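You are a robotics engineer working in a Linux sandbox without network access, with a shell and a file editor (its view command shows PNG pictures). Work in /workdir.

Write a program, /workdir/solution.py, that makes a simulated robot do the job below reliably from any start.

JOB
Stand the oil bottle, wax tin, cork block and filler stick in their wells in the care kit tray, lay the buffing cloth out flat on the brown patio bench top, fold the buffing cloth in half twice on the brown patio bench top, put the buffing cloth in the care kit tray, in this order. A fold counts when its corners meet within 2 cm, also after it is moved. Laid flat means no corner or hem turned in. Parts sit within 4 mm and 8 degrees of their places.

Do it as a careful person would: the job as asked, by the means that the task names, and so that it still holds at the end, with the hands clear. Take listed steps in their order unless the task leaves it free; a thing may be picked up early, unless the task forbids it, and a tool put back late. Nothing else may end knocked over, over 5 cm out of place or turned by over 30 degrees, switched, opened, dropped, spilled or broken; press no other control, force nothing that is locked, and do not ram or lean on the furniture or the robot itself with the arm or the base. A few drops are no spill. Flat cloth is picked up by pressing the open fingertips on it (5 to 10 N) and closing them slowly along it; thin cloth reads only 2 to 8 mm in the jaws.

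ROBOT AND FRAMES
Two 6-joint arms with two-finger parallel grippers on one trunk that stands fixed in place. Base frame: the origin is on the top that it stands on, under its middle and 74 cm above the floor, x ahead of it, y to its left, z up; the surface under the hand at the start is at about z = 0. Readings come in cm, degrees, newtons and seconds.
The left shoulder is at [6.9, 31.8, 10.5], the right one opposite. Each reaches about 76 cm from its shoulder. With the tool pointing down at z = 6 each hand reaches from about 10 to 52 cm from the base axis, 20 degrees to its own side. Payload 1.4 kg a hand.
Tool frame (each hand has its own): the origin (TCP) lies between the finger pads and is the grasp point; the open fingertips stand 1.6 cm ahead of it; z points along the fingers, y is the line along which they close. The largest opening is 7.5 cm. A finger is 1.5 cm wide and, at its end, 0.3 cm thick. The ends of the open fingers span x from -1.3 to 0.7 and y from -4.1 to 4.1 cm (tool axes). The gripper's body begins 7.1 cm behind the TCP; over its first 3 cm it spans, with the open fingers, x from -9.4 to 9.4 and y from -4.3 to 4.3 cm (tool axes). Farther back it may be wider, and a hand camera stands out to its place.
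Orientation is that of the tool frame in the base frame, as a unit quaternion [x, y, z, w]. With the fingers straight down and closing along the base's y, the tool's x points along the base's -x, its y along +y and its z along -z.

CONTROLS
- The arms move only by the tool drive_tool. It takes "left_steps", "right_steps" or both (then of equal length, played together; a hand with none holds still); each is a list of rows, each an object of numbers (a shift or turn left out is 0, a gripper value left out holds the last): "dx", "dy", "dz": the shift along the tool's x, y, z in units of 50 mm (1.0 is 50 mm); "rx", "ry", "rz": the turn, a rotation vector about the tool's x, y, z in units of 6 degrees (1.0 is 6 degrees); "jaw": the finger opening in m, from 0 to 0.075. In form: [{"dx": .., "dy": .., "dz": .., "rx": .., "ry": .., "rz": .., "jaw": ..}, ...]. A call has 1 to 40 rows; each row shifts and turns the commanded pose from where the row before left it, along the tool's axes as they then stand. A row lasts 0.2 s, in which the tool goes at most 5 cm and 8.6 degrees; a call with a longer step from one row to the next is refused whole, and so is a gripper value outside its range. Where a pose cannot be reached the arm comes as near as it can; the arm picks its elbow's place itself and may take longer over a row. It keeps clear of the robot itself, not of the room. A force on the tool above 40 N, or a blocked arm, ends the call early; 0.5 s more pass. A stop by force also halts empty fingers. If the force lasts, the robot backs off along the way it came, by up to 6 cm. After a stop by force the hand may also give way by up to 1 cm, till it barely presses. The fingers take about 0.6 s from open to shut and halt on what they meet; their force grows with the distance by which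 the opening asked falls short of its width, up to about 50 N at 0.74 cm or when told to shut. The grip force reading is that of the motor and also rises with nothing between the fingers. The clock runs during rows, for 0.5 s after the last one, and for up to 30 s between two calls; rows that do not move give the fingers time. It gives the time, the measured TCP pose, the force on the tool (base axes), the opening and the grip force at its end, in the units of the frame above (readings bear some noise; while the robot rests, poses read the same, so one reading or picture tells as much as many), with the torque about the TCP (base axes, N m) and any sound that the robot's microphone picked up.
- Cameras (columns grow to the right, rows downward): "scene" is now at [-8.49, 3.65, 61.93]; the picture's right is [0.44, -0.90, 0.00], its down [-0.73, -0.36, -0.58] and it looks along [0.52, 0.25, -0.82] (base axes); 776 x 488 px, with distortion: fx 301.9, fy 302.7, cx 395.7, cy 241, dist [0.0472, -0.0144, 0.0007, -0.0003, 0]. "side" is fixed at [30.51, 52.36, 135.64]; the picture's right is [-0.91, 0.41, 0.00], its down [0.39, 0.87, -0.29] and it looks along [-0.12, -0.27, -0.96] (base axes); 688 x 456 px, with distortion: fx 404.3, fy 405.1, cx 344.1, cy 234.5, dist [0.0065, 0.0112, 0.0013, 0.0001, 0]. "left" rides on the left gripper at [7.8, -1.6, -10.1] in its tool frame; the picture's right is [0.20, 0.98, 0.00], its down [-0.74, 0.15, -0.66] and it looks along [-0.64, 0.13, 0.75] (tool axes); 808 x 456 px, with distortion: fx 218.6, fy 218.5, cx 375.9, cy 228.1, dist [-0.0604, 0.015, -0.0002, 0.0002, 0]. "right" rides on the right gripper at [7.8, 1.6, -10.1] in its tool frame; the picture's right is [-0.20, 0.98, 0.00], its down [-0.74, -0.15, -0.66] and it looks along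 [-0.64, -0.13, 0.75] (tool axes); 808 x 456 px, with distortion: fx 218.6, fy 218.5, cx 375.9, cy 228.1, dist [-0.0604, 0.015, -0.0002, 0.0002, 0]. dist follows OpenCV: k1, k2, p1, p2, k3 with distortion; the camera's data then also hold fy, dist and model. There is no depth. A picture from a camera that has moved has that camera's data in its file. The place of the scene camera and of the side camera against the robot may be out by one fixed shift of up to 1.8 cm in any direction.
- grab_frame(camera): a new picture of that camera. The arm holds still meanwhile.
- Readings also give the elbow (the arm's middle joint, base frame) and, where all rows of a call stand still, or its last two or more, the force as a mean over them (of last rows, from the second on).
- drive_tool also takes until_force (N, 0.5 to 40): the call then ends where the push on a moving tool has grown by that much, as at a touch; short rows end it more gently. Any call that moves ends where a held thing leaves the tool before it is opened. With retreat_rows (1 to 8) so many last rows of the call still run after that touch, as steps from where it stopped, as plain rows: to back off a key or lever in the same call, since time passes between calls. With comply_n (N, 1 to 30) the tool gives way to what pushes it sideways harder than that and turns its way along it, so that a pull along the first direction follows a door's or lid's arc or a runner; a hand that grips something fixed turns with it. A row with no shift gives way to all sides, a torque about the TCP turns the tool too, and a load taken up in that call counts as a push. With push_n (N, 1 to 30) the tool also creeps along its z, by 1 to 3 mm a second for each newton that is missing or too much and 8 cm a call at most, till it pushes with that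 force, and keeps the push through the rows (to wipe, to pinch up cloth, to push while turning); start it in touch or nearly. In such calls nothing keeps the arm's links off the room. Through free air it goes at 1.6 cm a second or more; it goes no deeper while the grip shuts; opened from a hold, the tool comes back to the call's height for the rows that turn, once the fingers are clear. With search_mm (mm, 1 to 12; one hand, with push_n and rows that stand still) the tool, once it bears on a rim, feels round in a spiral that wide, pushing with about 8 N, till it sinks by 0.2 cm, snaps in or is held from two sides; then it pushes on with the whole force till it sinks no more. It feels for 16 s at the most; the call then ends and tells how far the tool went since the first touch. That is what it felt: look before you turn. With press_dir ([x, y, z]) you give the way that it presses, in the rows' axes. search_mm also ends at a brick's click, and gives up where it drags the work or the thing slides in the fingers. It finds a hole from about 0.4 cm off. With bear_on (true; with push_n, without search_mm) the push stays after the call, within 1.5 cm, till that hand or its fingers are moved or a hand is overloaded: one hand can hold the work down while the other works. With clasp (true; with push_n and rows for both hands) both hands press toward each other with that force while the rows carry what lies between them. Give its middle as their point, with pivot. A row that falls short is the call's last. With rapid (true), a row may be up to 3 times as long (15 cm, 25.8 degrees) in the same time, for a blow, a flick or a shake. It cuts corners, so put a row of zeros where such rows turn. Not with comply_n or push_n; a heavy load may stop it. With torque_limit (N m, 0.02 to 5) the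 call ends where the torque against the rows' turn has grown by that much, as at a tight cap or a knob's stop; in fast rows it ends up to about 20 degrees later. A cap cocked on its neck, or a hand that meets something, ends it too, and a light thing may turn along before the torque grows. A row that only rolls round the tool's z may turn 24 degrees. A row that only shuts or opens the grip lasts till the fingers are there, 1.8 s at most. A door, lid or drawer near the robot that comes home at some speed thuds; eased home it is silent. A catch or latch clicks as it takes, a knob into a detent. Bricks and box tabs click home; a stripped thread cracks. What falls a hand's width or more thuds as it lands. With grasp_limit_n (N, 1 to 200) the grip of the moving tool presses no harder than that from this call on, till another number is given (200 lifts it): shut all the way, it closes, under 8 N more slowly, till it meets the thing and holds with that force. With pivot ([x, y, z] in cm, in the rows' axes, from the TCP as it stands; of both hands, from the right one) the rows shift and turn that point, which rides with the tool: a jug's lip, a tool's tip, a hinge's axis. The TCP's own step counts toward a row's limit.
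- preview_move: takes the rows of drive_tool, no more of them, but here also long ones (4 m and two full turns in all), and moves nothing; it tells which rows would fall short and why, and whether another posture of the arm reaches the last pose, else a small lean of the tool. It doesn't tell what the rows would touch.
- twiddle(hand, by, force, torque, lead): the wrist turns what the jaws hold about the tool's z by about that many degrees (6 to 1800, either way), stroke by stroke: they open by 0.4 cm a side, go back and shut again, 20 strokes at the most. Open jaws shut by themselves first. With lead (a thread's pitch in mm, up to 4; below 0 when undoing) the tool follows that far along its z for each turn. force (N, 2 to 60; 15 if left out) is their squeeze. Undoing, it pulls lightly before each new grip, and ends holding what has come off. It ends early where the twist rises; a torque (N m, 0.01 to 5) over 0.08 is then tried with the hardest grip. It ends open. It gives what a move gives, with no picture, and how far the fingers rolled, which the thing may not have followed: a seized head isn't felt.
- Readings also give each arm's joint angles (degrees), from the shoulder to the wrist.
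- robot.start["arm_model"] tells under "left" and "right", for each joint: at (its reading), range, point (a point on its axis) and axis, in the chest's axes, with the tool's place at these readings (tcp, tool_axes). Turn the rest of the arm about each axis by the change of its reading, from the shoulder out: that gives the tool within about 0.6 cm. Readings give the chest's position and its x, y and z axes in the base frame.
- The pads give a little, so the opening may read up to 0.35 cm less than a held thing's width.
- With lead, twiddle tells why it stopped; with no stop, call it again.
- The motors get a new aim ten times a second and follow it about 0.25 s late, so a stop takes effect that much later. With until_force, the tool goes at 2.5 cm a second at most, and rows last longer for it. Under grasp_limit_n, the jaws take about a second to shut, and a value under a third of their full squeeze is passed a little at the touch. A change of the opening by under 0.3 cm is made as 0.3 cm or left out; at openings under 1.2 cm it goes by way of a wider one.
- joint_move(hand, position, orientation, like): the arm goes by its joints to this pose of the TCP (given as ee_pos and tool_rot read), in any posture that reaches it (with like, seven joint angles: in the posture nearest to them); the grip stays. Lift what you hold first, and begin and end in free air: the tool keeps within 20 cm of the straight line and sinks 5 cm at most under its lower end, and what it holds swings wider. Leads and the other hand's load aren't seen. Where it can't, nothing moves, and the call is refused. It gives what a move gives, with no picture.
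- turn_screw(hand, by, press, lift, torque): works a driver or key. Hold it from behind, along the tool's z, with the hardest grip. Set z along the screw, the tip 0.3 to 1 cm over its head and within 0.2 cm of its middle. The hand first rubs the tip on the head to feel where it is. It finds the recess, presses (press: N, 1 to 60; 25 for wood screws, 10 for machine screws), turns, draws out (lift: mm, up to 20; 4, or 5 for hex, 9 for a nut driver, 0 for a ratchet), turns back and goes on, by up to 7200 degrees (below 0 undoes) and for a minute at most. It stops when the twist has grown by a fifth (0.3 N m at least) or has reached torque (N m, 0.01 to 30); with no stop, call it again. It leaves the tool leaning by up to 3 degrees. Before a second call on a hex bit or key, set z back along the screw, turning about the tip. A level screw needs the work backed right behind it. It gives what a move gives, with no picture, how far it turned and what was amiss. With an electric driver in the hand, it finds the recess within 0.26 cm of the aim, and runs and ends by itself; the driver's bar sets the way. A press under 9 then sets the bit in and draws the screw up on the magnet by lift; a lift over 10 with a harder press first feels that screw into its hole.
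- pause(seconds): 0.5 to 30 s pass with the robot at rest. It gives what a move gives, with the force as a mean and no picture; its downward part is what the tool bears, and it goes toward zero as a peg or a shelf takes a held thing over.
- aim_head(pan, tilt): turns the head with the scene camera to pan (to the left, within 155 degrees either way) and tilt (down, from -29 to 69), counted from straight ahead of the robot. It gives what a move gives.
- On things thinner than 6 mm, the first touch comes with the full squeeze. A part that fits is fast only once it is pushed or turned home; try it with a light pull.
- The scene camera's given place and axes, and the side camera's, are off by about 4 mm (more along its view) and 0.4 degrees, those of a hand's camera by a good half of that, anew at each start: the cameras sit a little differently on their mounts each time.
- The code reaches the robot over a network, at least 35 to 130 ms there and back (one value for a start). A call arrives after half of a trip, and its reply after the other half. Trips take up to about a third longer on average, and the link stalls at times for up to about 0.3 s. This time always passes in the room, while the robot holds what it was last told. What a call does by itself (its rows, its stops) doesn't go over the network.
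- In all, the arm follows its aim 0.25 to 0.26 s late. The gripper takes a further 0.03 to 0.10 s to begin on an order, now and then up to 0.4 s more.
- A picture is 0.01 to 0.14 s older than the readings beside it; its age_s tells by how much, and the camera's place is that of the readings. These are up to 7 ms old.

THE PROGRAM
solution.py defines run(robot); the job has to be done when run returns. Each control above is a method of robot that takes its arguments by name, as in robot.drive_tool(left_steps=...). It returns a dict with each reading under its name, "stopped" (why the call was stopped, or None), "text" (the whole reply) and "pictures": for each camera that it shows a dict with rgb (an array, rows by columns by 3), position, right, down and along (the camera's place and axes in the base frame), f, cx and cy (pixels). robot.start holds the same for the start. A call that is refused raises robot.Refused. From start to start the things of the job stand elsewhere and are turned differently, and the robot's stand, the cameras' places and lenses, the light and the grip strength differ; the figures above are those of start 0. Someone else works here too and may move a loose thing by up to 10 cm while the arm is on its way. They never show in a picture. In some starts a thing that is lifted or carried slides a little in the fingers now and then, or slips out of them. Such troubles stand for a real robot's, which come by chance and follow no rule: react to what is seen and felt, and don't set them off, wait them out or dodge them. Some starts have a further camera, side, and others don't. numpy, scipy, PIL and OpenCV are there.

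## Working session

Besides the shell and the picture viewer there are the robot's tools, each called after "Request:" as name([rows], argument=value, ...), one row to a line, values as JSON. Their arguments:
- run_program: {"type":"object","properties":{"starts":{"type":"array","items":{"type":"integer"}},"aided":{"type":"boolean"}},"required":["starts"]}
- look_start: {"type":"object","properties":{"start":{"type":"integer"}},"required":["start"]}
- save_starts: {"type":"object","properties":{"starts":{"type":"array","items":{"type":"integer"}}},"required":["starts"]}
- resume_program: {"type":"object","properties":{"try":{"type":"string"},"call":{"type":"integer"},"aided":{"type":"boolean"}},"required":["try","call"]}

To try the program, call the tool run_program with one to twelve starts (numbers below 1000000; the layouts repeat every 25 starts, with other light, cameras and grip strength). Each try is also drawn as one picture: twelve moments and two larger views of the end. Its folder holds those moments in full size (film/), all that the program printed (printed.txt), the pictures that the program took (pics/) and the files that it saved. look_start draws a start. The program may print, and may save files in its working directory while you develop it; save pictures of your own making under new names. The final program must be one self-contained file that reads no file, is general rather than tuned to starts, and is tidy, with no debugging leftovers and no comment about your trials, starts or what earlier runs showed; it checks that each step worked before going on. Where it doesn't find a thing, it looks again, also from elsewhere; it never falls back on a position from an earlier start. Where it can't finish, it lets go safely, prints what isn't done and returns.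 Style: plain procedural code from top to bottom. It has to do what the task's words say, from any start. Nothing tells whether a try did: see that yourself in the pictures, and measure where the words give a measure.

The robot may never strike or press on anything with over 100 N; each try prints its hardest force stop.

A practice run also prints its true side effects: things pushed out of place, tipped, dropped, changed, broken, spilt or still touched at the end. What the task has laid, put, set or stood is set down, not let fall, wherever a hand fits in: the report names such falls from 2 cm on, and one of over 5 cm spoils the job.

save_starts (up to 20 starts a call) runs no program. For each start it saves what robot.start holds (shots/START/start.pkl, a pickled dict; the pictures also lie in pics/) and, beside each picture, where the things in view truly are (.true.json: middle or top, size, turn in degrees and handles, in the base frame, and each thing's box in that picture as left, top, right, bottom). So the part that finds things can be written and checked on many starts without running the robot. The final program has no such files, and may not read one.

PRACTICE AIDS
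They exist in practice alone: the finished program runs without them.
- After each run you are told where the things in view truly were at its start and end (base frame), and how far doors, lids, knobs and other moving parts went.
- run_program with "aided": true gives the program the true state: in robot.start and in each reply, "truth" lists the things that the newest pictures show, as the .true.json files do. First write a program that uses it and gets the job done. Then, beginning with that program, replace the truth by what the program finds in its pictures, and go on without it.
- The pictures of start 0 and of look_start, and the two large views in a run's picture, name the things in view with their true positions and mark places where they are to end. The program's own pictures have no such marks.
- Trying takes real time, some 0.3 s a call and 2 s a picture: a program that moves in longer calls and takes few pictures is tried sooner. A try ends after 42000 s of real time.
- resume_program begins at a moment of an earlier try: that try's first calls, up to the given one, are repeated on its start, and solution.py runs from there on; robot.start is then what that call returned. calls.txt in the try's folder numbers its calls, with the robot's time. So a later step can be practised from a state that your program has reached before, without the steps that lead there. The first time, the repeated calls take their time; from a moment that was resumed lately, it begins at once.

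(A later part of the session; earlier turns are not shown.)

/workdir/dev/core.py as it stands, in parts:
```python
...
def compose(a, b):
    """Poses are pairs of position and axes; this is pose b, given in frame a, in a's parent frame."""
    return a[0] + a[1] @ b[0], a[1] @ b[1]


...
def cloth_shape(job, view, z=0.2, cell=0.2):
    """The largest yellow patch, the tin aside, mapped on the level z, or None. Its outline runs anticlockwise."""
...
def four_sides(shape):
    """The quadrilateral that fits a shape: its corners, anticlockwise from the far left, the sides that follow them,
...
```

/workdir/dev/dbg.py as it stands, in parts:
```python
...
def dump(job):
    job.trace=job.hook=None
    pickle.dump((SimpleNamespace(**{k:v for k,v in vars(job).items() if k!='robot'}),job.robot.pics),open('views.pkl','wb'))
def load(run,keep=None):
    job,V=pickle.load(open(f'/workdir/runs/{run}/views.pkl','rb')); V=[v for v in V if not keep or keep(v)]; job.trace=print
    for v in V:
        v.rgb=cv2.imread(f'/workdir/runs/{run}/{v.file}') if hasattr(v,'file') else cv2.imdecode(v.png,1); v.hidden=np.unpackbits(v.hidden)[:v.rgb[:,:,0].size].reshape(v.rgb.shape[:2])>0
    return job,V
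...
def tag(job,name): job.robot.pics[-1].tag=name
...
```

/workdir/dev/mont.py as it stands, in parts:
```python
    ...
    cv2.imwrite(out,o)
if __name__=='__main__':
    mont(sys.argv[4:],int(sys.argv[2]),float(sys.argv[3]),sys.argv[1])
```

```bash
cd /workdir/dev; cat > un.py <<'E'
"""unaided tries: rectified scene pictures and cloth area over time"""
import sys,glob,json,re,os,pickle,numpy as np,cv2
def views(run):
    out=[]
    for f in glob.glob(f'/workdir/runs/{run}/pics/*.png'):
        n,c=os.path.basename(f)[:-4].split('_'); out.append((int(n),c,f))
    return sorted(out)
def top(f,xs=(10,70),ys=(-50,35),cell=.2,z=.2):
    j=json.load(open(f[:-4]+'.json')); im=cv2.imread(f)
    X,Y=np.meshgrid(np.arange(xs[1],xs[0],-cell),np.arange(ys[1],ys[0],-cell),indexing='ij'); P=np.stack([X,Y,X*0+z],-1)-j['position']
    d=P@j['along']; x=P@j['right']/d; y=P@j['down']/d; k=j['dist']; r=x*x+y*y; s=1+k[0]*r+k[1]*r*r
    u=j['f']*(x*s+2*k[2]*x*y+k[3]*(r+2*x*x))+j['cx']; v=j['fy']*(y*s+k[2]*(r+2*y*y)+2*k[3]*x*y)+j['cy']
    return cv2.remap(im,u.astype('f'),v.astype('f'),cv2.INTER_CUBIC)
def blob(t,cell=.2):
    b,g,r=cv2.split(cv2.GaussianBlur(t.astype('f'),(0,0),.7)); m=((g-b-.39*(r-b))/(g+b+12)/.16>.6)&(r>.9*g)
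    n,l,s,c=cv2.connectedComponentsWithStats(cv2.morphologyEx(m.astype('u1'),cv2.MORPH_CLOSE,np.ones((5,5))))
    if n<2: return 0,(0,0)
    k=1+s[1:,4].argmax(); return s[k,4]*cell**2/35**2,(70-c[k][1]*cell,35-c[k][0]*cell)
def series(run): return [(n,f,*blob(top(f))) for n,c,f in views(run) if c=='scene']
def mont(ims,labs,cols,name='m1.png'):
    h,w=ims[0].shape[:2]; M=np.zeros((-(-len(ims)//cols)*h,cols*w,3),'u1')
    for k,(i,l) in enumerate(zip(ims,labs)):
        i=cv2.resize(i,(w,h)); cv2.putText(i,l,(3,14),0,.45,(255,255,255),1,cv2.LINE_AA); M[k//cols*h:(k//cols+1)*h,k%cols*w:(k%cols+1)*w]=i
    cv2.imwrite(name,M)
if __name__=='__main__':
    S={}
    for d in sorted(glob.glob(f'/workdir/runs/{sys.argv[1]}_*')):
        run=os.path.basename(d); S[run]=series(run); print(run,' '.join(f'{n}:{a:.2f}' for n,f,a,c in S[run] if a>.1))
    pickle.dump(S,open(f'ser{sys.argv[1]}.pkl','wb'))
E
python3 un.py 218
```

```text
218_start221 252:0.44 276:0.73 299:0.97 321:0.97 329:0.92 351:0.97 359:0.86 367:0.79 389:1.04 422:1.04 447:0.54 455:0.54 505:0.28 507:0.28 515:0.27 523:0.27 532:0.28 562:0.43 584:0.53 605:0.98 626:1.05 644:1.05 652:1.03 660:0.98 682:1.03 714:1.03 726:1.05 750:0.55 758:0.54 766:0.54 816:0.29 818:0.28 826:0.27 834:0.28 842:0.28 851:0.28 880:0.43 901:0.82 922:0.88 942:0.75 963:1.04 1003:1.04 1010:1.04 1034:0.55 1042:0.52 1091:0.28 1093:0.27 1101:0.27 1109:0.27 1135:0.27 1141:0.27 1142:0.27 1143:0.27 1144:0.27
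218_start222 228:0.34 253:0.45 280:0.82 301:1.01 334:1.01 359:0.53 367:0.52 418:0.28 420:0.28 428:0.27 436:0.27 463:0.29 469:0.29 470:0.29 471:0.29 472:0.29
218_start223 248:0.31 273:0.57 294:0.91 315:1.05 348:1.05 373:0.55 381:0.54 432:0.28 434:0.28 442:0.27 470:0.26 476:0.26 477:0.26 478:0.26 479:0.26
218_start224 229:0.38 253:0.77 274:1.00 307:1.00 315:1.00 323:1.00 332:1.00 357:0.53 365:0.52 423:0.27 425:0.27 433:0.26 441:0.26 468:0.28 474:0.28 475:0.28 476:0.28 477:0.28
218_start225 249:0.34 272:0.56 294:0.89 316:0.94 324:0.91 345:0.99 383:0.98 391:0.91 399:0.88 422:1.01 455:1.01 465:1.02 489:0.52 497:0.52 547:0.27 549:0.26 557:0.26 565:0.26 592:0.28 598:0.28 599:0.27 600:0.27 601:0.27
218_start226 229:0.29 263:0.42 292:0.47 316:0.95 324:0.94 332:0.85 353:1.02 386:1.02 411:0.54 419:0.52 470:0.27 472:0.27 480:0.26 507:0.27 513:0.27 514:0.27 515:0.27 516:0.27
218_start227 266:0.50 288:0.75 310:0.81 333:1.00 365:1.03 387:1.03 420:1.03 429:1.03 454:0.54 462:0.52 512:0.27 514:0.27 522:0.26 549:0.31 555:0.30 556:0.30 557:0.31 558:0.30
218_start228 210:0.37 238:0.44 268:1.03 302:1.03 312:1.03 322:1.04 332:1.03 340:0.85 348:0.79 369:1.02 402:1.02 427:0.54 435:0.53 485:0.27 487:0.27 495:0.27 503:0.26 511:0.27 520:0.27 555:0.26 577:0.38 600:0.50 625:0.56 649:0.52 672:0.38 693:0.63 714:0.81 734:1.00 742:0.96 750:0.93 779:0.99 823:1.03 833:1.03 857:0.54 865:0.52 914:0.27 916:0.27 924:0.27 932:0.27 940:0.27 949:0.27 970:0.34 991:0.85 999:0.84 1007:0.72 1027:1.02 1039:1.03 1047:0.99 1068:1.01 1100:1.01 1110:1.02 1134:0.54 1142:0.53 1191:0.27 1193:0.27 1201:0.26 1209:0.26 1218:0.26 1239:0.37 1259:1.01 1291:1.01 1301:1.02 1325:0.54 1333:0.53 1382:0.27 1384:0.27 1392:0.26 1400:0.26 1409:0.26 1430:0.28 1452:0.50 1475:0.86 1495:1.00 1527:1.00 1535:1.01 1559:0.54 1567:0.52 1616:0.27 1618:0.27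 1626:0.26 1634:0.26 1643:0.26 1665:0.33 1690:0.63 1711:0.96 1748:1.02 1756:0.90 1780:0.51 1788:0.53 1837:0.27 1839:0.27 1847:0.27 1855:0.27 1864:0.27 1885:0.32 1911:0.51 1933:0.90 1955:1.02 1967:1.03 1975:0.97 1983:0.91 2003:1.02 2035:1.02 2059:0.54 2067:0.53 2116:0.28 2118:0.28 2126:0.27 2134:0.27 2160:0.29 2169:0.28 2202:0.17 2235:0.27 2257:0.44 2282:0.48 2306:0.73 2327:0.75 2347:1.03 2359:1.03 2367:0.98 2375:0.93 2396:1.03 2427:1.04 2451:0.54 2459:0.53 2508:0.27 2510:0.28 2518:0.27 2526:0.27 2534:0.27
218_start229 207:0.36 240:0.53 262:0.96 268:0.96 276:0.89 284:0.86 306:1.00 339:1.00 348:1.01 373:0.53 381:0.51 432:0.26 434:0.27 442:0.26 450:0.26 459:0.26 489:0.38 510:0.51 531:0.87 552:1.00 570:1.00 578:0.98 599:0.91 607:0.81 615:0.79 636:0.90 644:0.90 665:0.97 686:0.97 708:0.99 720:1.01 728:0.99 748:0.99 785:1.00 809:0.52 817:0.51 866:0.26 868:0.26 876:0.25 884:0.25 910:0.26 916:0.26 917:0.26 918:0.26 919:0.26
218_start230 231:0.35 254:0.50 276:0.99 288:1.02 310:0.91 318:0.87 326:0.87 349:0.92 357:0.83 365:0.76 389:1.00 397:0.96 405:0.94 428:1.02 461:1.02 486:0.54 494:0.53 544:0.27 546:0.27 554:0.26 562:0.26 589:0.27 595:0.27 596:0.27 597:0.27 598:0.27
218_start231 230:0.33 249:0.17 266:0.27 295:0.34 324:0.41 350:0.52 373:0.42 398:0.88 406:0.74 414:0.74 439:0.96 447:0.92 455:0.83 476:0.93 484:0.85 492:0.87 512:0.98 524:1.00 532:0.91 540:0.91 562:0.99 600:1.01 609:1.01 617:1.01 641:0.53 649:0.51 700:0.27 702:0.27 710:0.26 718:0.26 745:0.31 751:0.31 752:0.31 753:0.31 754:0.31
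218_start232 250:0.33 280:0.67 302:1.01 335:1.02 346:1.04 357:1.06 382:0.54 390:0.53 441:0.28 443:0.27 451:0.27 459:0.27 486:0.29 492:0.29 493:0.29 494:0.29 495:0.29
```

```bash
cd /workdir/dev; cat > un2.py <<'E'
from un import *
S=pickle.load(open(f'ser{sys.argv[1]}.pkl','rb')); A=[];B=[];LA=[];LB=[]
for run,s in S.items():
    k=max(i for i,e in enumerate(s) if e[2]>.95)
    def crop(e,h,cell,z=.2): x,y=e[3]; return top(e[1],(x-h,x+h),(y-h,y+h),cell,z)
    A.append(crop(s[k],22,.12)); LA.append(f'{run[9:]} flat {s[k][0]}')
    q=next(e for e in s[k:] if e[2]<.35)
    B+= [crop(s[k+1],21,.165),crop(q,13,.102,.5),crop(s[-1],14,.11,1.)]; LB+=[f'{run[9:]} half','quarter','end']
mont(A,LA,4,'m1.png'); mont(B,LB,6,'m2.png')
E
python3 un2.py 218
```

```text
(no output)
```

View /workdir/dev/m1.png

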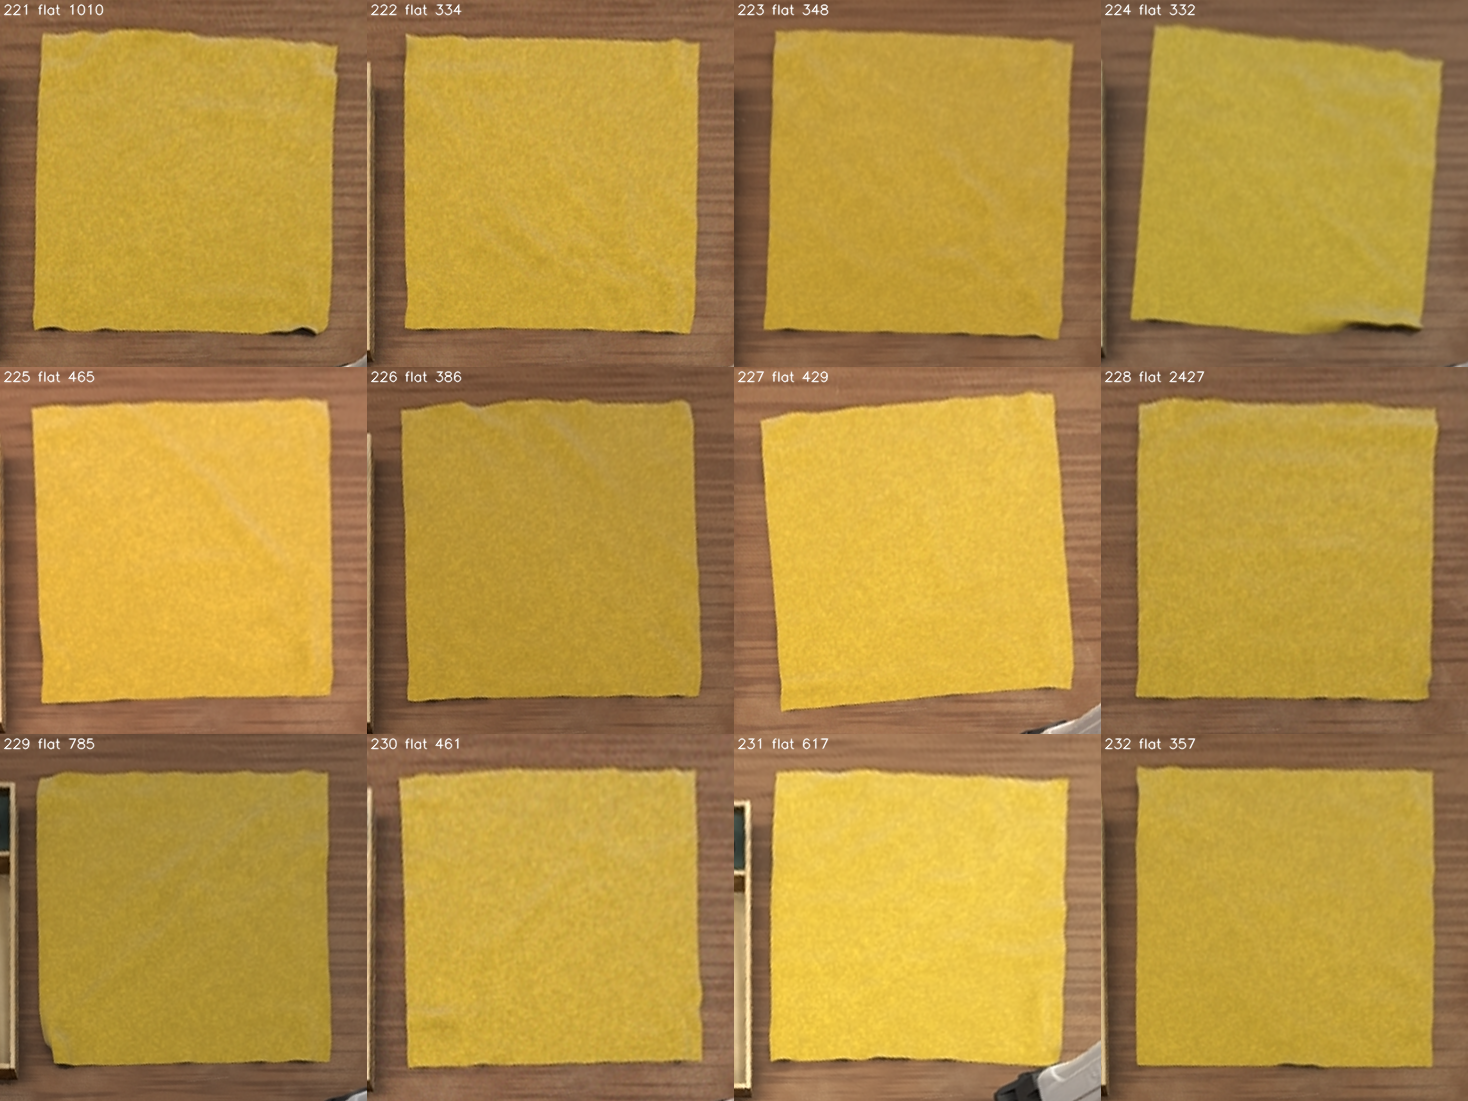

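View /workdir/dev/m2.png

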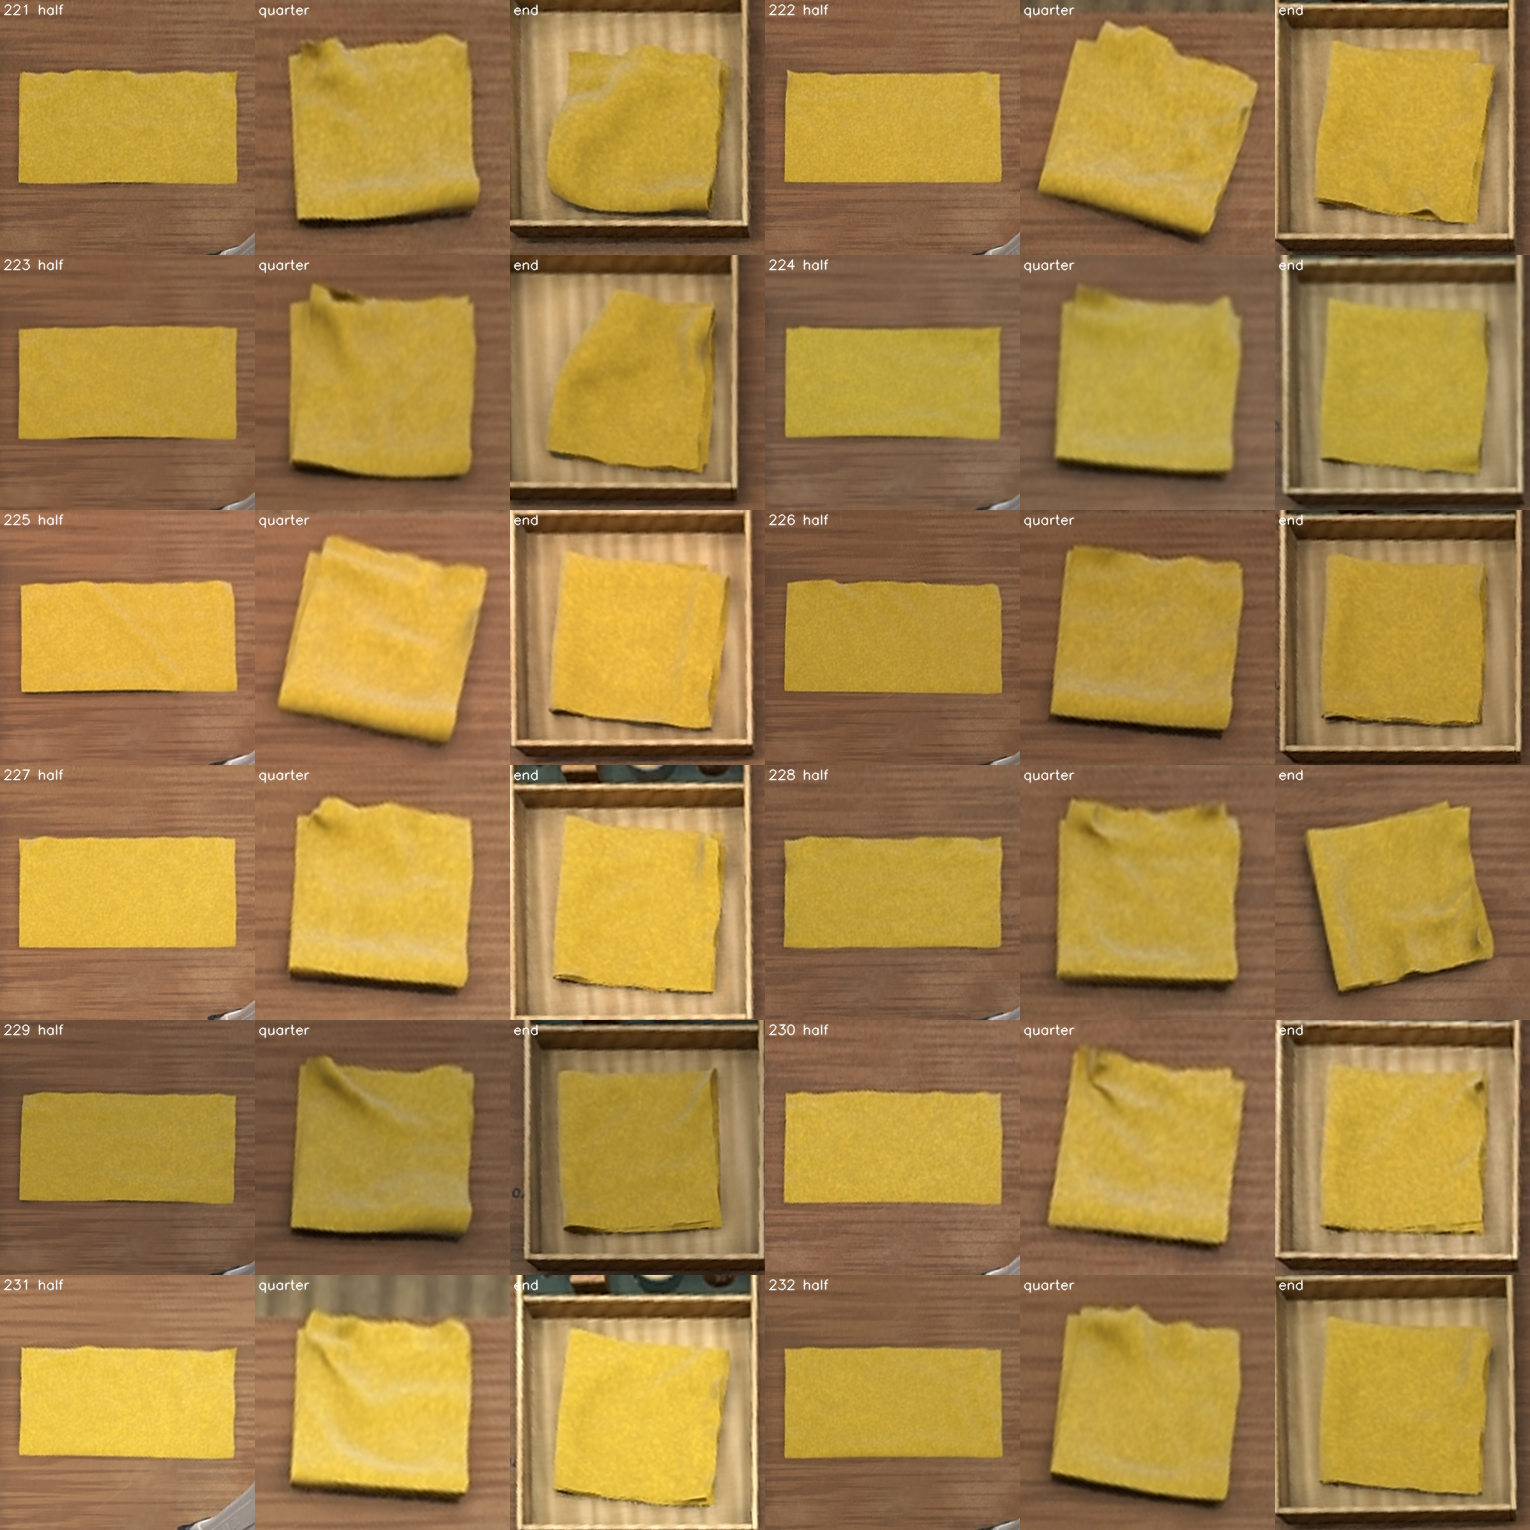

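```bash
cd /workdir/dev; cat > un3.py <<'E'
from un import *
S=pickle.load(open('ser218.pkl','rb')); I=[];L=[]
for run,ns in (('218_start228',(511,940,1209,1400,1634,1855,2160,2534)),('218_start221',(523,842)),('218_start229',(450,))):
    V=views(run); s=S[run]
    for n in ns:
        k=[e[0] for e in s].index(n); j=k
        while s[j-1][2]<.35: j-=1
        for e in (s[j],s[k]):
            x,y=e[3]; I.append(top(e[1],(x-13,x+13),(y-13,y+13),.13,.5)); L.append(f'{run[9:]} {e[0]}')
        R=[v for v in V if v[1]=='right' and n<v[0]<n+8][:2]
        for v in (R+R)[:2]:
            im=cv2.imread(v[2]); b,g,r=cv2.split(im.astype('f')); m=((g-b-.39*(r-b))/(g+b+12)/.16>.6)&(r>.9*g); ys,xs=np.nonzero(m); cx=int(np.clip(np.median(xs),190,618))
            I.append(cv2.resize(im[:380,cx-190:cx+190],(200,200),interpolation=cv2.INTER_AREA)); L.append(str(v[0]))
mont(I,L,8)
E
python3 un3.py
```

```text
(no output)
```

View /workdir/dev/m1.png

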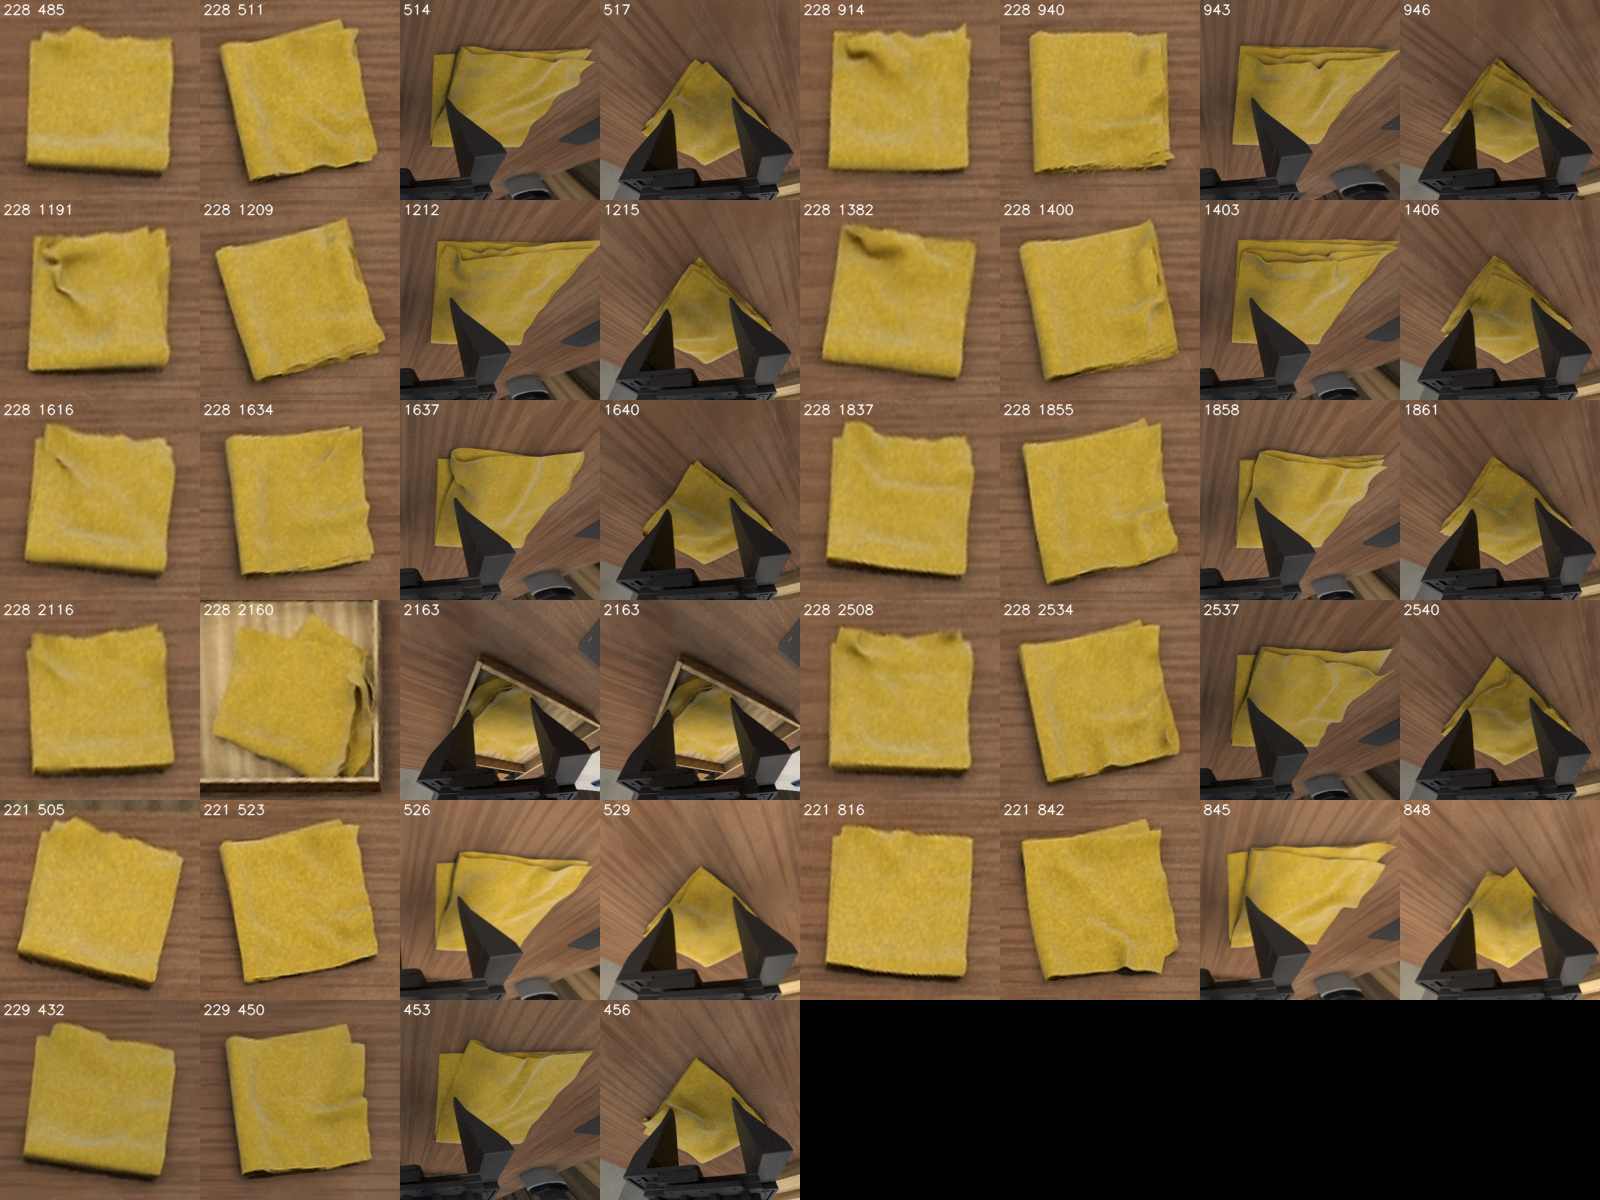

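```bash
cd /workdir/runs; for d in 215_* 216_* 217_*; do grep -h -A1 "stagger" $d/log.txt | grep -v '^--' | tr -s ' ' | sed 's/stagger/|/; s/true.*dy/dy/' | tr '\n' ' ' | sed "s/^/${d#*start} /"; echo; done | grep '|' | cut -c1-260; cd ../dev; cat > un4.py <<'E'
from un import *
S=pickle.load(open('ser218.pkl','rb'))
def ang(e):
    x,y=e[3]; t=top(e[1],(x-15,x+15),(y-15,y+15),.15,.5); b,g,r=cv2.split(cv2.GaussianBlur(t.astype('f'),(0,0),.7)); m=((g-b-.39*(r-b))/(g+b+12)/.16>.6)&(r>.9*g)
    return -((cv2.minAreaRect(np.argwhere(m)[:,::-1].astype('f'))[2]+45)%90-45)
for run,s in S.items():
    for k,e in enumerate(s):
        if k and .2<e[2]<.3 and .49<s[k-1][2]<.57 and .49<s[k-2][2]<.57 and e[0]-s[k-1][0]>40:
            j=k+1; o=[]
            while j<len(s) and s[j][0]-s[j-1][0] in(2,8): o.append(f'({s[j][3][0]:.0f},{s[j][3][1]:.0f}) {ang(s[j]):.0f}'); j+=1
            print(run[9:],e[0],' > '.join(o))
E
python3 un4.py
```

```text
190  | -1 [0.4 1.6]  dy 0.5 dx 0.9 MAX 1.1  | 1 [0.2 0. ]  dy 0.5 dx 0.9 MAX 1.1  | 1 [0.2 0. ]  dy 0.4 dx 0.8 MAX 0.9  | -1 [0.7 1. ]  dy 0.4 dx 1.0 MAX 1.3  | 1 [0. 0.6]  dy 0.4 dx 1.0 MAX 1.3  | 1 [0.2 0.5]  dy 0.2 dx 0.6 MAX 0.9 
197  | -1 [0.8 1. ]  dy 1.0 dx 0.8 MAX 1.3  | 1 [0.2 0. ]  dy 1.0 dx 0.8 MAX 1.3  | 1 [0. 0.]  dy 0.8 dx 0.4 MAX 1.1 
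198  | -1 [1.1 1.4]  dy 0.1 dx 0.4 MAX 1.0  | 1 [0.2 0. ]  dy 0.1 dx 0.4 MAX 1.0  | 1 [0.2 0. ]  dy 0.1 dx 0.5 MAX 1.0 
199  | -1 [0. 0.4]  dy 0.9 dx 0.8 MAX 2.0  | 1 [0.5 0.2]  dy 0.9 dx 0.8 MAX 2.0  | 1 [0.6 0.2]  dy 0.8 dx 0.7 MAX 2.3 
200  | -1 [0. 1.2]  dy 0.7 dx 0.8 MAX 1.2  | 1 [0. 0.6]  dy 0.7 dx 0.8 MAX 1.2  | 1 [0.2 0. ]  dy 1.0 dx 0.5 MAX 1.2 
201  | -1 [0. 0.]  dy 0.1 dx 0.2 MAX 0.7  | 1 [0.2 0. ]  dy 0.1 dx 0.2 MAX 0.7  | 1 [0.2 0.1]  dy 0.4 dx 0.4 MAX 1.1 
202  | -1 [0. 0.9]  dy 0.9 dx 0.5 MAX 1.3  | 1 [0.6 0. ]  dy 0.9 dx 0.5 MAX 1.3  | 1 [0.4 0. ]  dy 0.4 dx 0.7 MAX 1.1 
203  | -1 [0.1 2.1]  dy 0.7 dx 1.2 MAX 1.4  | 1 [0. 0.3]  dy 0.7 dx 1.2 MAX 1.4 
204  | -1 [0. 0.8]  dy 0.2 dx 0.3 MAX 0.9  | 1 [0. 0.]  dy 0.2 dx 0.3 MAX 0.9  | 1 [0.2 0. ]  dy 0.2 dx 0.4 MAX 1.0 
205  | -1 [0. 2.4]  dy 0.7 dx 2.3 MAX 2.3  | 1 [0. 0.4]  dy 0.7 dx 2.3 MAX 2.3  | -1 [1.5 0. ]  dy 1.0 dx 1.1 MAX 1.4  | 1 [0. 0.8]  dy 1.0 dx 1.1 MAX 1.4  | 1 [0. 1.]  dy 0.8 dx 1.1 MAX 1.5 
206  | -1 [0.2 0. ]  dy 1.5 dx 2.1 MAX 2.6  | 1 [0.4 0. ]  dy 1.5 dx 2.1 MAX 2.6  | 1 [0.3 0. ]  dy 1.3 dx 2.4 MAX 2.9 
207  | -1 [0.2 0. ]  dy 1.0 dx 0.5 MAX 1.2  | 1 [0. 0.]  dy 1.0 dx 0.5 MAX 1.2  | 1 [0. 0.4]  dy 0.7 dx 0.5 MAX 1.2 
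208  | -1 [0.2 1. ]  dy 1.4 dx 1.1 MAX 1.7  | 1 [0. 0.8]  dy 1.4 dx 1.1 MAX 1.7  | 1 [0.2 0.6]  dy 1.5 dx 0.9 MAX 1.5 
209  | -1 [0.5 0. ]  dy 0.3 dx 0.5 MAX 0.7  | 1 [0.2 0.4]  dy 0.3 dx 0.5 MAX 0.7  | 1 [0. 0.2]  dy 0.4 dx 0.2 MAX 0.8 
210  | -1 [3.8 0. ]  dy 7.0 dx 5.1 MAX 7.8  | 1 [3.8 2.2]  dy 7.0 dx 5.1 MAX 7.8  | -1 [1.5 0.3]  dy 2.5 dx 2.0 MAX 3.0  | 1 [0.7 1. ]  dy 2.5 dx 2.0 MAX 3.0  | 1 [0.2 0.8]  dy 2.2 dx 1.9 MAX 2.8 
212  | -1 [0.2 0. ]  dy 1.3 dx 0.4 MAX 1.3  | 1 [0.3 0. ]  dy 1.3 dx 0.4 MAX 1.3  | 1 [0.4 0. ]  dy 1.4 dx 0.8 MAX 1.7 
213  | -1 [0. 0.]  dy 1.3 dx 0.5 MAX 1.9  | 1 [0. 0.1]  dy 1.3 dx 0.5 MAX 1.9  | 1 [0.2 0. ]  dy 1.4 dx 0.6 MAX 1.8 
214  | -1 [1. 0.]  dy 1.8 dx 1.1 MAX 2.6  | 1 [0. 0.6]  dy 1.8 dx 1.1 MAX 2.6  | 1 [0. 0.6]  dy 1.1 dx 0.7 MAX 1.9 
215  | -1 [2.4 1.2]  dy 0.9 dx 1.6 MAX 1.9  | 1 [0. 1.2]  dy 0.9 dx 1.6 MAX 1.9  | -1 [1.5 0.9]  dy 0.7 dx 1.2 MAX 1.4  | 1 [0.4 0.3]  dy 0.7 dx 1.2 MAX 1.4  | 1 [1.1 4.3]  dy 1.0 dx 0.6 MAX 1.4 
216  | -1 [0. 0.]  dy 0.4 dx 0.7 MAX 0.7  | 1 [0. 0.3]  dy 0.4 dx 0.7 MAX 0.7  | 1 [0.2 0.3]  dy 0.2 dx 0.8 MAX 0.8 
217  | -1 [0.8 0. ]  dy 22.3 dx 12.4 MAX 24.7  | 1 [0. 1.7]  dy 22.3 dx 12.4 MAX 24.7  | 1 [0. 0.8]  dy 18.9 dx 17.2 MAX 25.0 
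218  | -1 [0.3 0. ]  dy 0.5 dx 1.0 MAX 1.4  | 1 [0. 0.]  dy 0.5 dx 1.0 MAX 1.4  | 1 [0.6 0. ]  dy 0.4 dx 0.7 MAX 1.3 
220  | -1 [0.2 1. ]  dy 0.5 dx 0.5 MAX 0.8  | 1 [0. 0.]  dy 0.5 dx 0.5 MAX 0.8  | 1 [0.2 0. ]  dy 0.5 dx 0.6 MAX 0.9 
221 505 (51,-19) -13 > (36,-23) 32 > (33,-22) 10
221 816 (49,-20) -4 > (35,-23) 40 > (33,-22) 19 > (32,-22) 9
221 1091 (49,-19) 3 > (35,-22) -40 > (32,-21) -0
222 418 (50,-20) -15 > (34,-23) 29 > (31,-23) -1
223 432 (50,-23) -2 > (33,-26) 12
224 423 (46,-21) -4 > (32,-24) 17 > (30,-24) -0
225 547 (47,-21) -12 > (33,-24) 35 > (31,-24) 11
226 470 (49,-23) -6 > (32,-26) 2
227 512 (46,-22) -4 > (28,-23) 3
228 485 (46,-22) -2 > (32,-25) 42 > (30,-25) 25 > (29,-25) 12
228 914 (45,-23) -1 > (33,-25) 38 > (30,-25) 17 > (29,-25) 2
228 1191 (45,-22) -0 > (32,-25) 36 > (30,-25) 14
228 1382 (45,-21) -8 > (32,-25) 35 > (29,-25) 11
228 1616 (46,-22) -6 > (32,-26) 26 > (30,-25) 5
228 1837 (47,-21) -5 > (33,-25) 42 > (30,-25) 11
228 2116 (46,-22) 4 > (33,-25) -35 > (30,-24) 1
228 2508 (47,-22) -2 > (32,-25) 42 > (30,-25) 14 > (29,-25) 12
229 432 (46,-23) -7 > (33,-25) 34 > (30,-25) 6
229 866 (47,-22) -4 > (32,-26) 24 > (30,-25) 3
230 544 (48,-20) -8 > (33,-24) 29 > (30,-24) 1
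231 700 (47,-21) -3 > (31,-28) 33 > (29,-27) 11
232 441 (48,-22) -6 > (33,-25) 34 > (30,-25) 3
```

```bash
cd /workdir/dev; cat > un5.py <<'E'
from un import *
I=[];L=[]
for run,a,b in (('218_start229',748,785),('218_start224',274,307),('218_start223',443,479),('218_start221',1110,1144)):
    V=[v for v in views(run) if a<v[0]<b and v[1]!='scene']
    print(run,[(v[0],v[1]) for v in V])
    for v in V: I.append(cv2.resize(cv2.imread(v[2])[:400,130:680],(300,218),interpolation=cv2.INTER_AREA)); L.append(f'{run[9:]} {v[0]} {v[1]}')
for run,n in (('218_start223',479),('218_start221',1144)):
    I.append(top(f'/workdir/runs/{run}/pics/{n}_scene.png',(16,42),(-1,35),.12,1)); L.append(run[9:])
mont(I,L,5)
E
python3 un5.py
```

```text
218_start229 [(751, 'right'), (758, 'right'), (761, 'right'), (762, 'right'), (765, 'right'), (766, 'right'), (773, 'right'), (776, 'right'), (783, 'right')]
218_start224 [(277, 'right'), (278, 'right'), (281, 'right'), (282, 'right'), (285, 'right'), (286, 'right'), (294, 'right'), (297, 'right'), (298, 'right'), (305, 'right')]
218_start223 [(445, 'right'), (448, 'right'), (452, 'left'), (473, 'right')]
218_start221 [(1112, 'right'), (1115, 'right'), (1118, 'left'), (1138, 'right')]
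```

View /workdir/dev/m1.png

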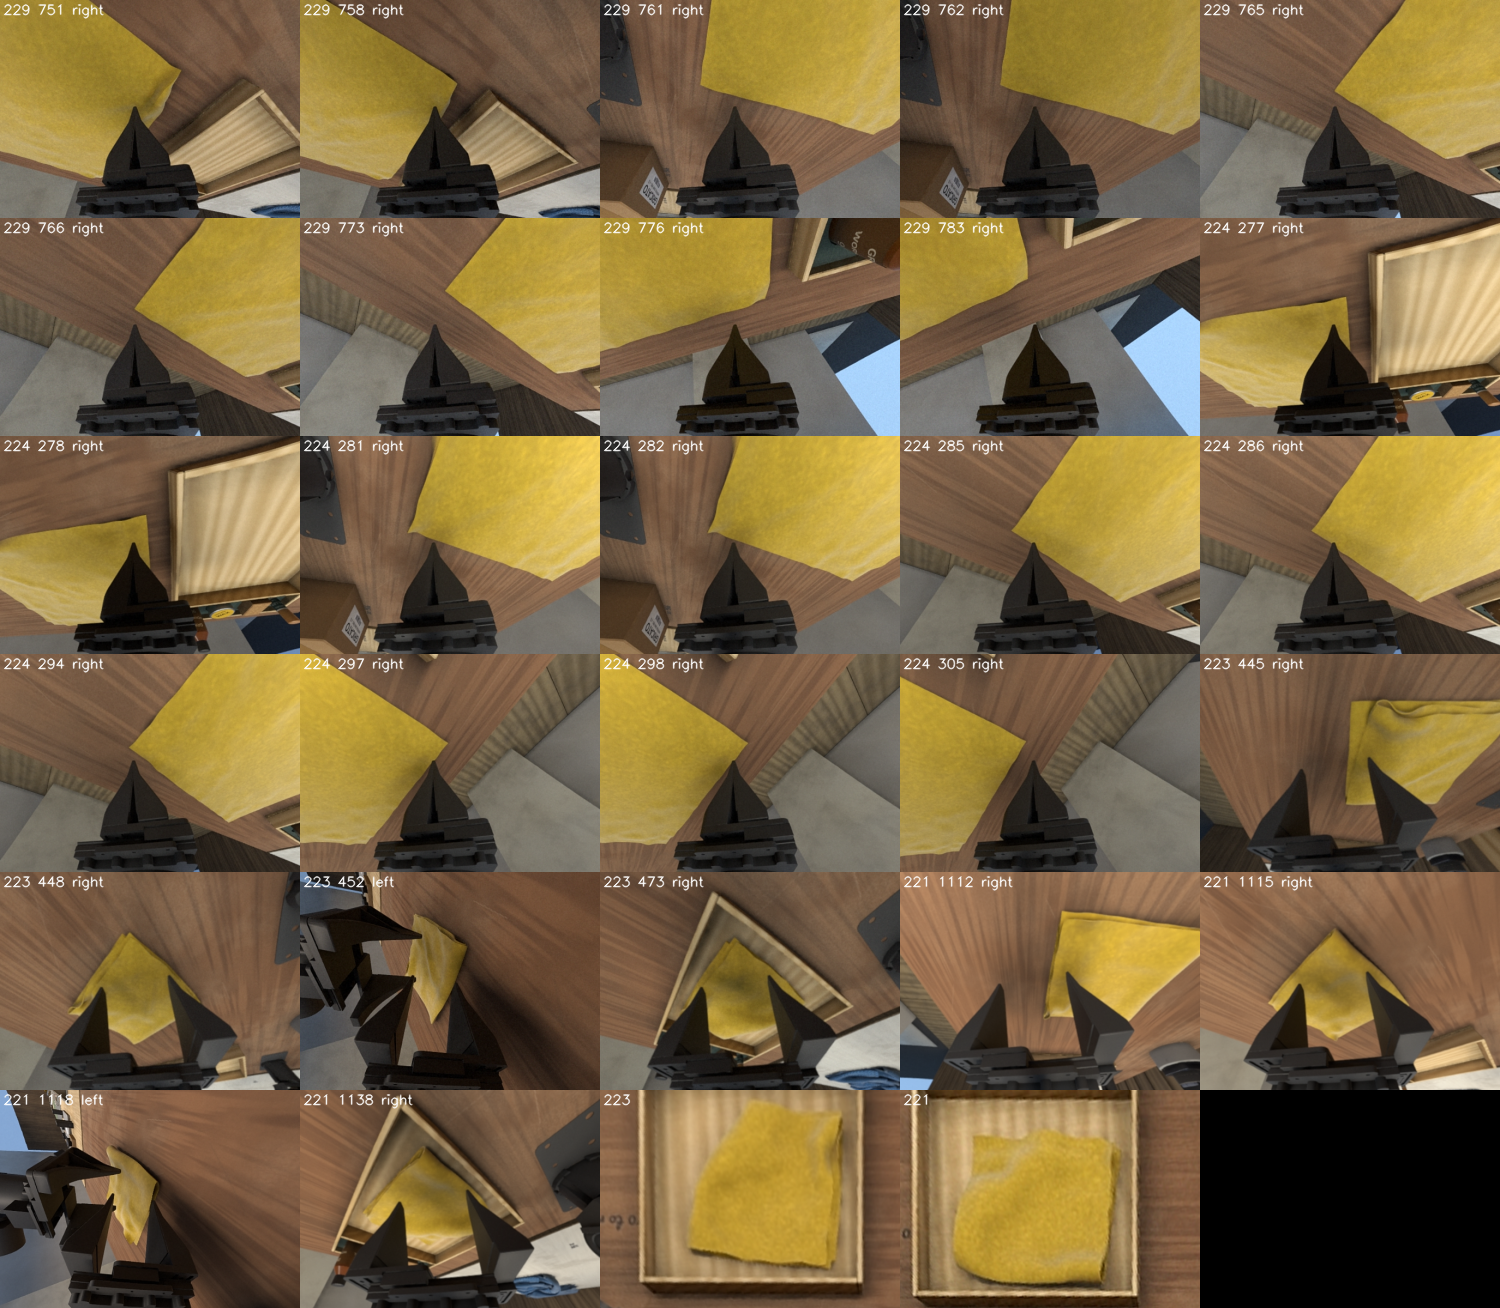

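```bash
cd /workdir/dev; cat > un6.py <<'E'
from un import *
import dbg,core
from types import SimpleNamespace as N
np.set_printoptions(precision=1,suppress=True)
S=pickle.load(open('ser218.pkl','rb'))
def shape(f,z=.8,cell=.2):
    t=top(f,z=z)[::-1,::-1]; b,g,r=cv2.split(cv2.GaussianBlur(t.astype('f'),(0,0),.9)); m=(((g-b-.39*(r-b))/(g+b+12)/.16>.75)&(r>.9*g)).astype('u1'); m[int((40.5-10)/cell):]=0
    m=cv2.morphologyEx(cv2.morphologyEx(m,cv2.MORPH_OPEN,np.ones((3,3))),cv2.MORPH_CLOSE,np.ones((5,5))); n,l,s,c=cv2.connectedComponentsWithStats(m); m=(l==1+s[1:,4].argmax()).astype('u1')
    C=cv2.findContours(m,cv2.RETR_EXTERNAL,cv2.CHAIN_APPROX_NONE)[0][0][:,0,::-1]*cell+(10.2,-49.8); P=np.argwhere(m)*cell+(10.2,-49.8)
    return N(outline=C,points=P,middle=P.mean(0),cover=len(P)*(cell/35)**2)
for run,s in S.items():
    sh=shape(s[-1][1] if '228' not in run else f'/workdir/runs/{run}/pics/2160_scene.png'); q=core.four_sides(sh); print(run,round(sh.cover,3),q.sides,q.gaps)
for d in sorted(glob.glob('/workdir/runs/21[567]_*')):
    run=os.path.basename(d); job,V=dbg.load(run,lambda v:v.tag.startswith('stow'))
    if V:
        sh=core.cloth_shape(job,V[-1],.8)
        if sh.middle[1]>0: q=core.four_sides(sh); print(run,round(sh.cover,3),q.sides,q.gaps)
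I=[cv2.resize(cv2.imread(f'/workdir/runs/218_start229/pics/{n}_right.png')[y-70:y+70,x-90:x+90],(540,420),interpolation=cv2.INTER_CUBIC) for n,x,y in((776,430,135),(783,362,95))]
e=[e for e in S['218_start229'] if e[0]==348][0]; x,y=e[3]; I.append(top(e[1],(x-21,x+21),(y-27,y+27),.1))
mont(I,['776','783','first flat'],3)
E
python3 un6.py
```

```text
218_start221 0.259 [17.7 19.3 17.8 17.1] [0.1 2.6 0.5 1.3]
218_start222 0.274 [17.2 18.2 19.4 18. ] [0.1 0.7 0.4 1.6]
218_start223 0.243 [19.  19.1 18.6 13.3] [1.7 1.5 0.9 0.3]
218_start224 0.263 [17.5 17.8 17.9 18.1] [0.1 0.6 0.3 0.8]
218_start225 0.262 [17.  17.8 18.1 18.4] [0.2 0.7 0.5 1.4]
218_start226 0.257 [17.5 17.7 17.6 17.4] [0.1 0.5 0.5 0.2]
218_start227 0.259 [17.5 17.8 17.5 17.8] [0.1 0.6 0.3 0.5]
218_start228 0.264 [14.5 21.3 19.6 16.8] [0.1 0.5 2.5 1.6]
218_start229 0.251 [17.8 17.2 17.1 17.5] [0.3 0.6 0.3 0.1]
218_start230 0.257 [17.8 18.  17.3 17.3] [0.2 0.7 0.3 0.2]
218_start231 0.261 [17.7 17.6 17.4 18. ] [0.2 0.6 0.5 0.3]
218_start232 0.274 [17.8 18.2 18.5 18.1] [0.1 0.4 0.4 0.5]
215_start190 0.267 [17.9 18.  17.6 18. ] [0.2 0.8 0.3 0.2]
216_start197 0.268 [18.  18.  17.6 18. ] [0.2 0.3 0.2 0. ]
216_start198 0.271 [18.  18.2 18.  18.2] [0.3 0.6 0.4 0.6]
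216_start199 0.261 [17.8 18.  17.3 17.7] [0.1 0.4 0.4 0.2]
216_start200 0.274 [18.1 18.  18.3 18.3] [0.3 0.4 0.6 0.4]
216_start201 0.262 [17.6 17.7 17.6 18. ] [0.1 0.6 0.4 0.4]
216_start202 0.264 [17.6 17.7 18.  18. ] [0.1 0.6 0.3 0.5]
216_start204 0.267 [18.4 17.9 17.7 17.8] [0.3 0.4 0.4 0.2]
216_start205 0.261 [17.5 17.9 17.5 18. ] [0.2 0.5 0.6 0.8]
216_start206 0.271 [17.7 18.3 18.4 18.3] [0.1 0.4 1.3 1.1]
216_start207 0.266 [17.4 18.  17.8 18.1] [0.1 0.7 0.5 0.1]
216_start208 0.266 [17.5 17.7 18.1 18.3] [0.2 0.4 1.  0.6]
217_start209 0.258 [17.6 17.3 17.6 17.7] [0.  0.7 0.4 0.3]
217_start210 0.261 [17.8 17.7 17.7 17.6] [0.2 0.4 0.2 0.2]
217_start212 0.271 [17.4 17.8 18.7 18.6] [0.1 0.6 0.4 1.5]
217_start213 0.27 [17.6 18.2 18.1 18.2] [0.1 0.7 0.5 0.9]
217_start214 0.262 [17.5 18.  17.4 18. ] [0.1 0.7 0.7 0.5]
217_start215 0.261 [18.2 17.5 17.3 17.8] [0.2 0.6 0.  0. ]
217_start216 0.263 [17.5 17.7 17.9 17.9] [0.1 0.3 0.3 0.4]
217_start217 0.279 [17.3 18.7 19.5 18.3] [1.1 0.6 1.2 1.4]
217_start218 0.26 [17.4 17.8 17.9 17.6] [0.2 0.  0.6 0.4]
217_start220 0.271 [17.8 17.9 18.1 18.4] [0.2 0.6 0.4 0.7]
```

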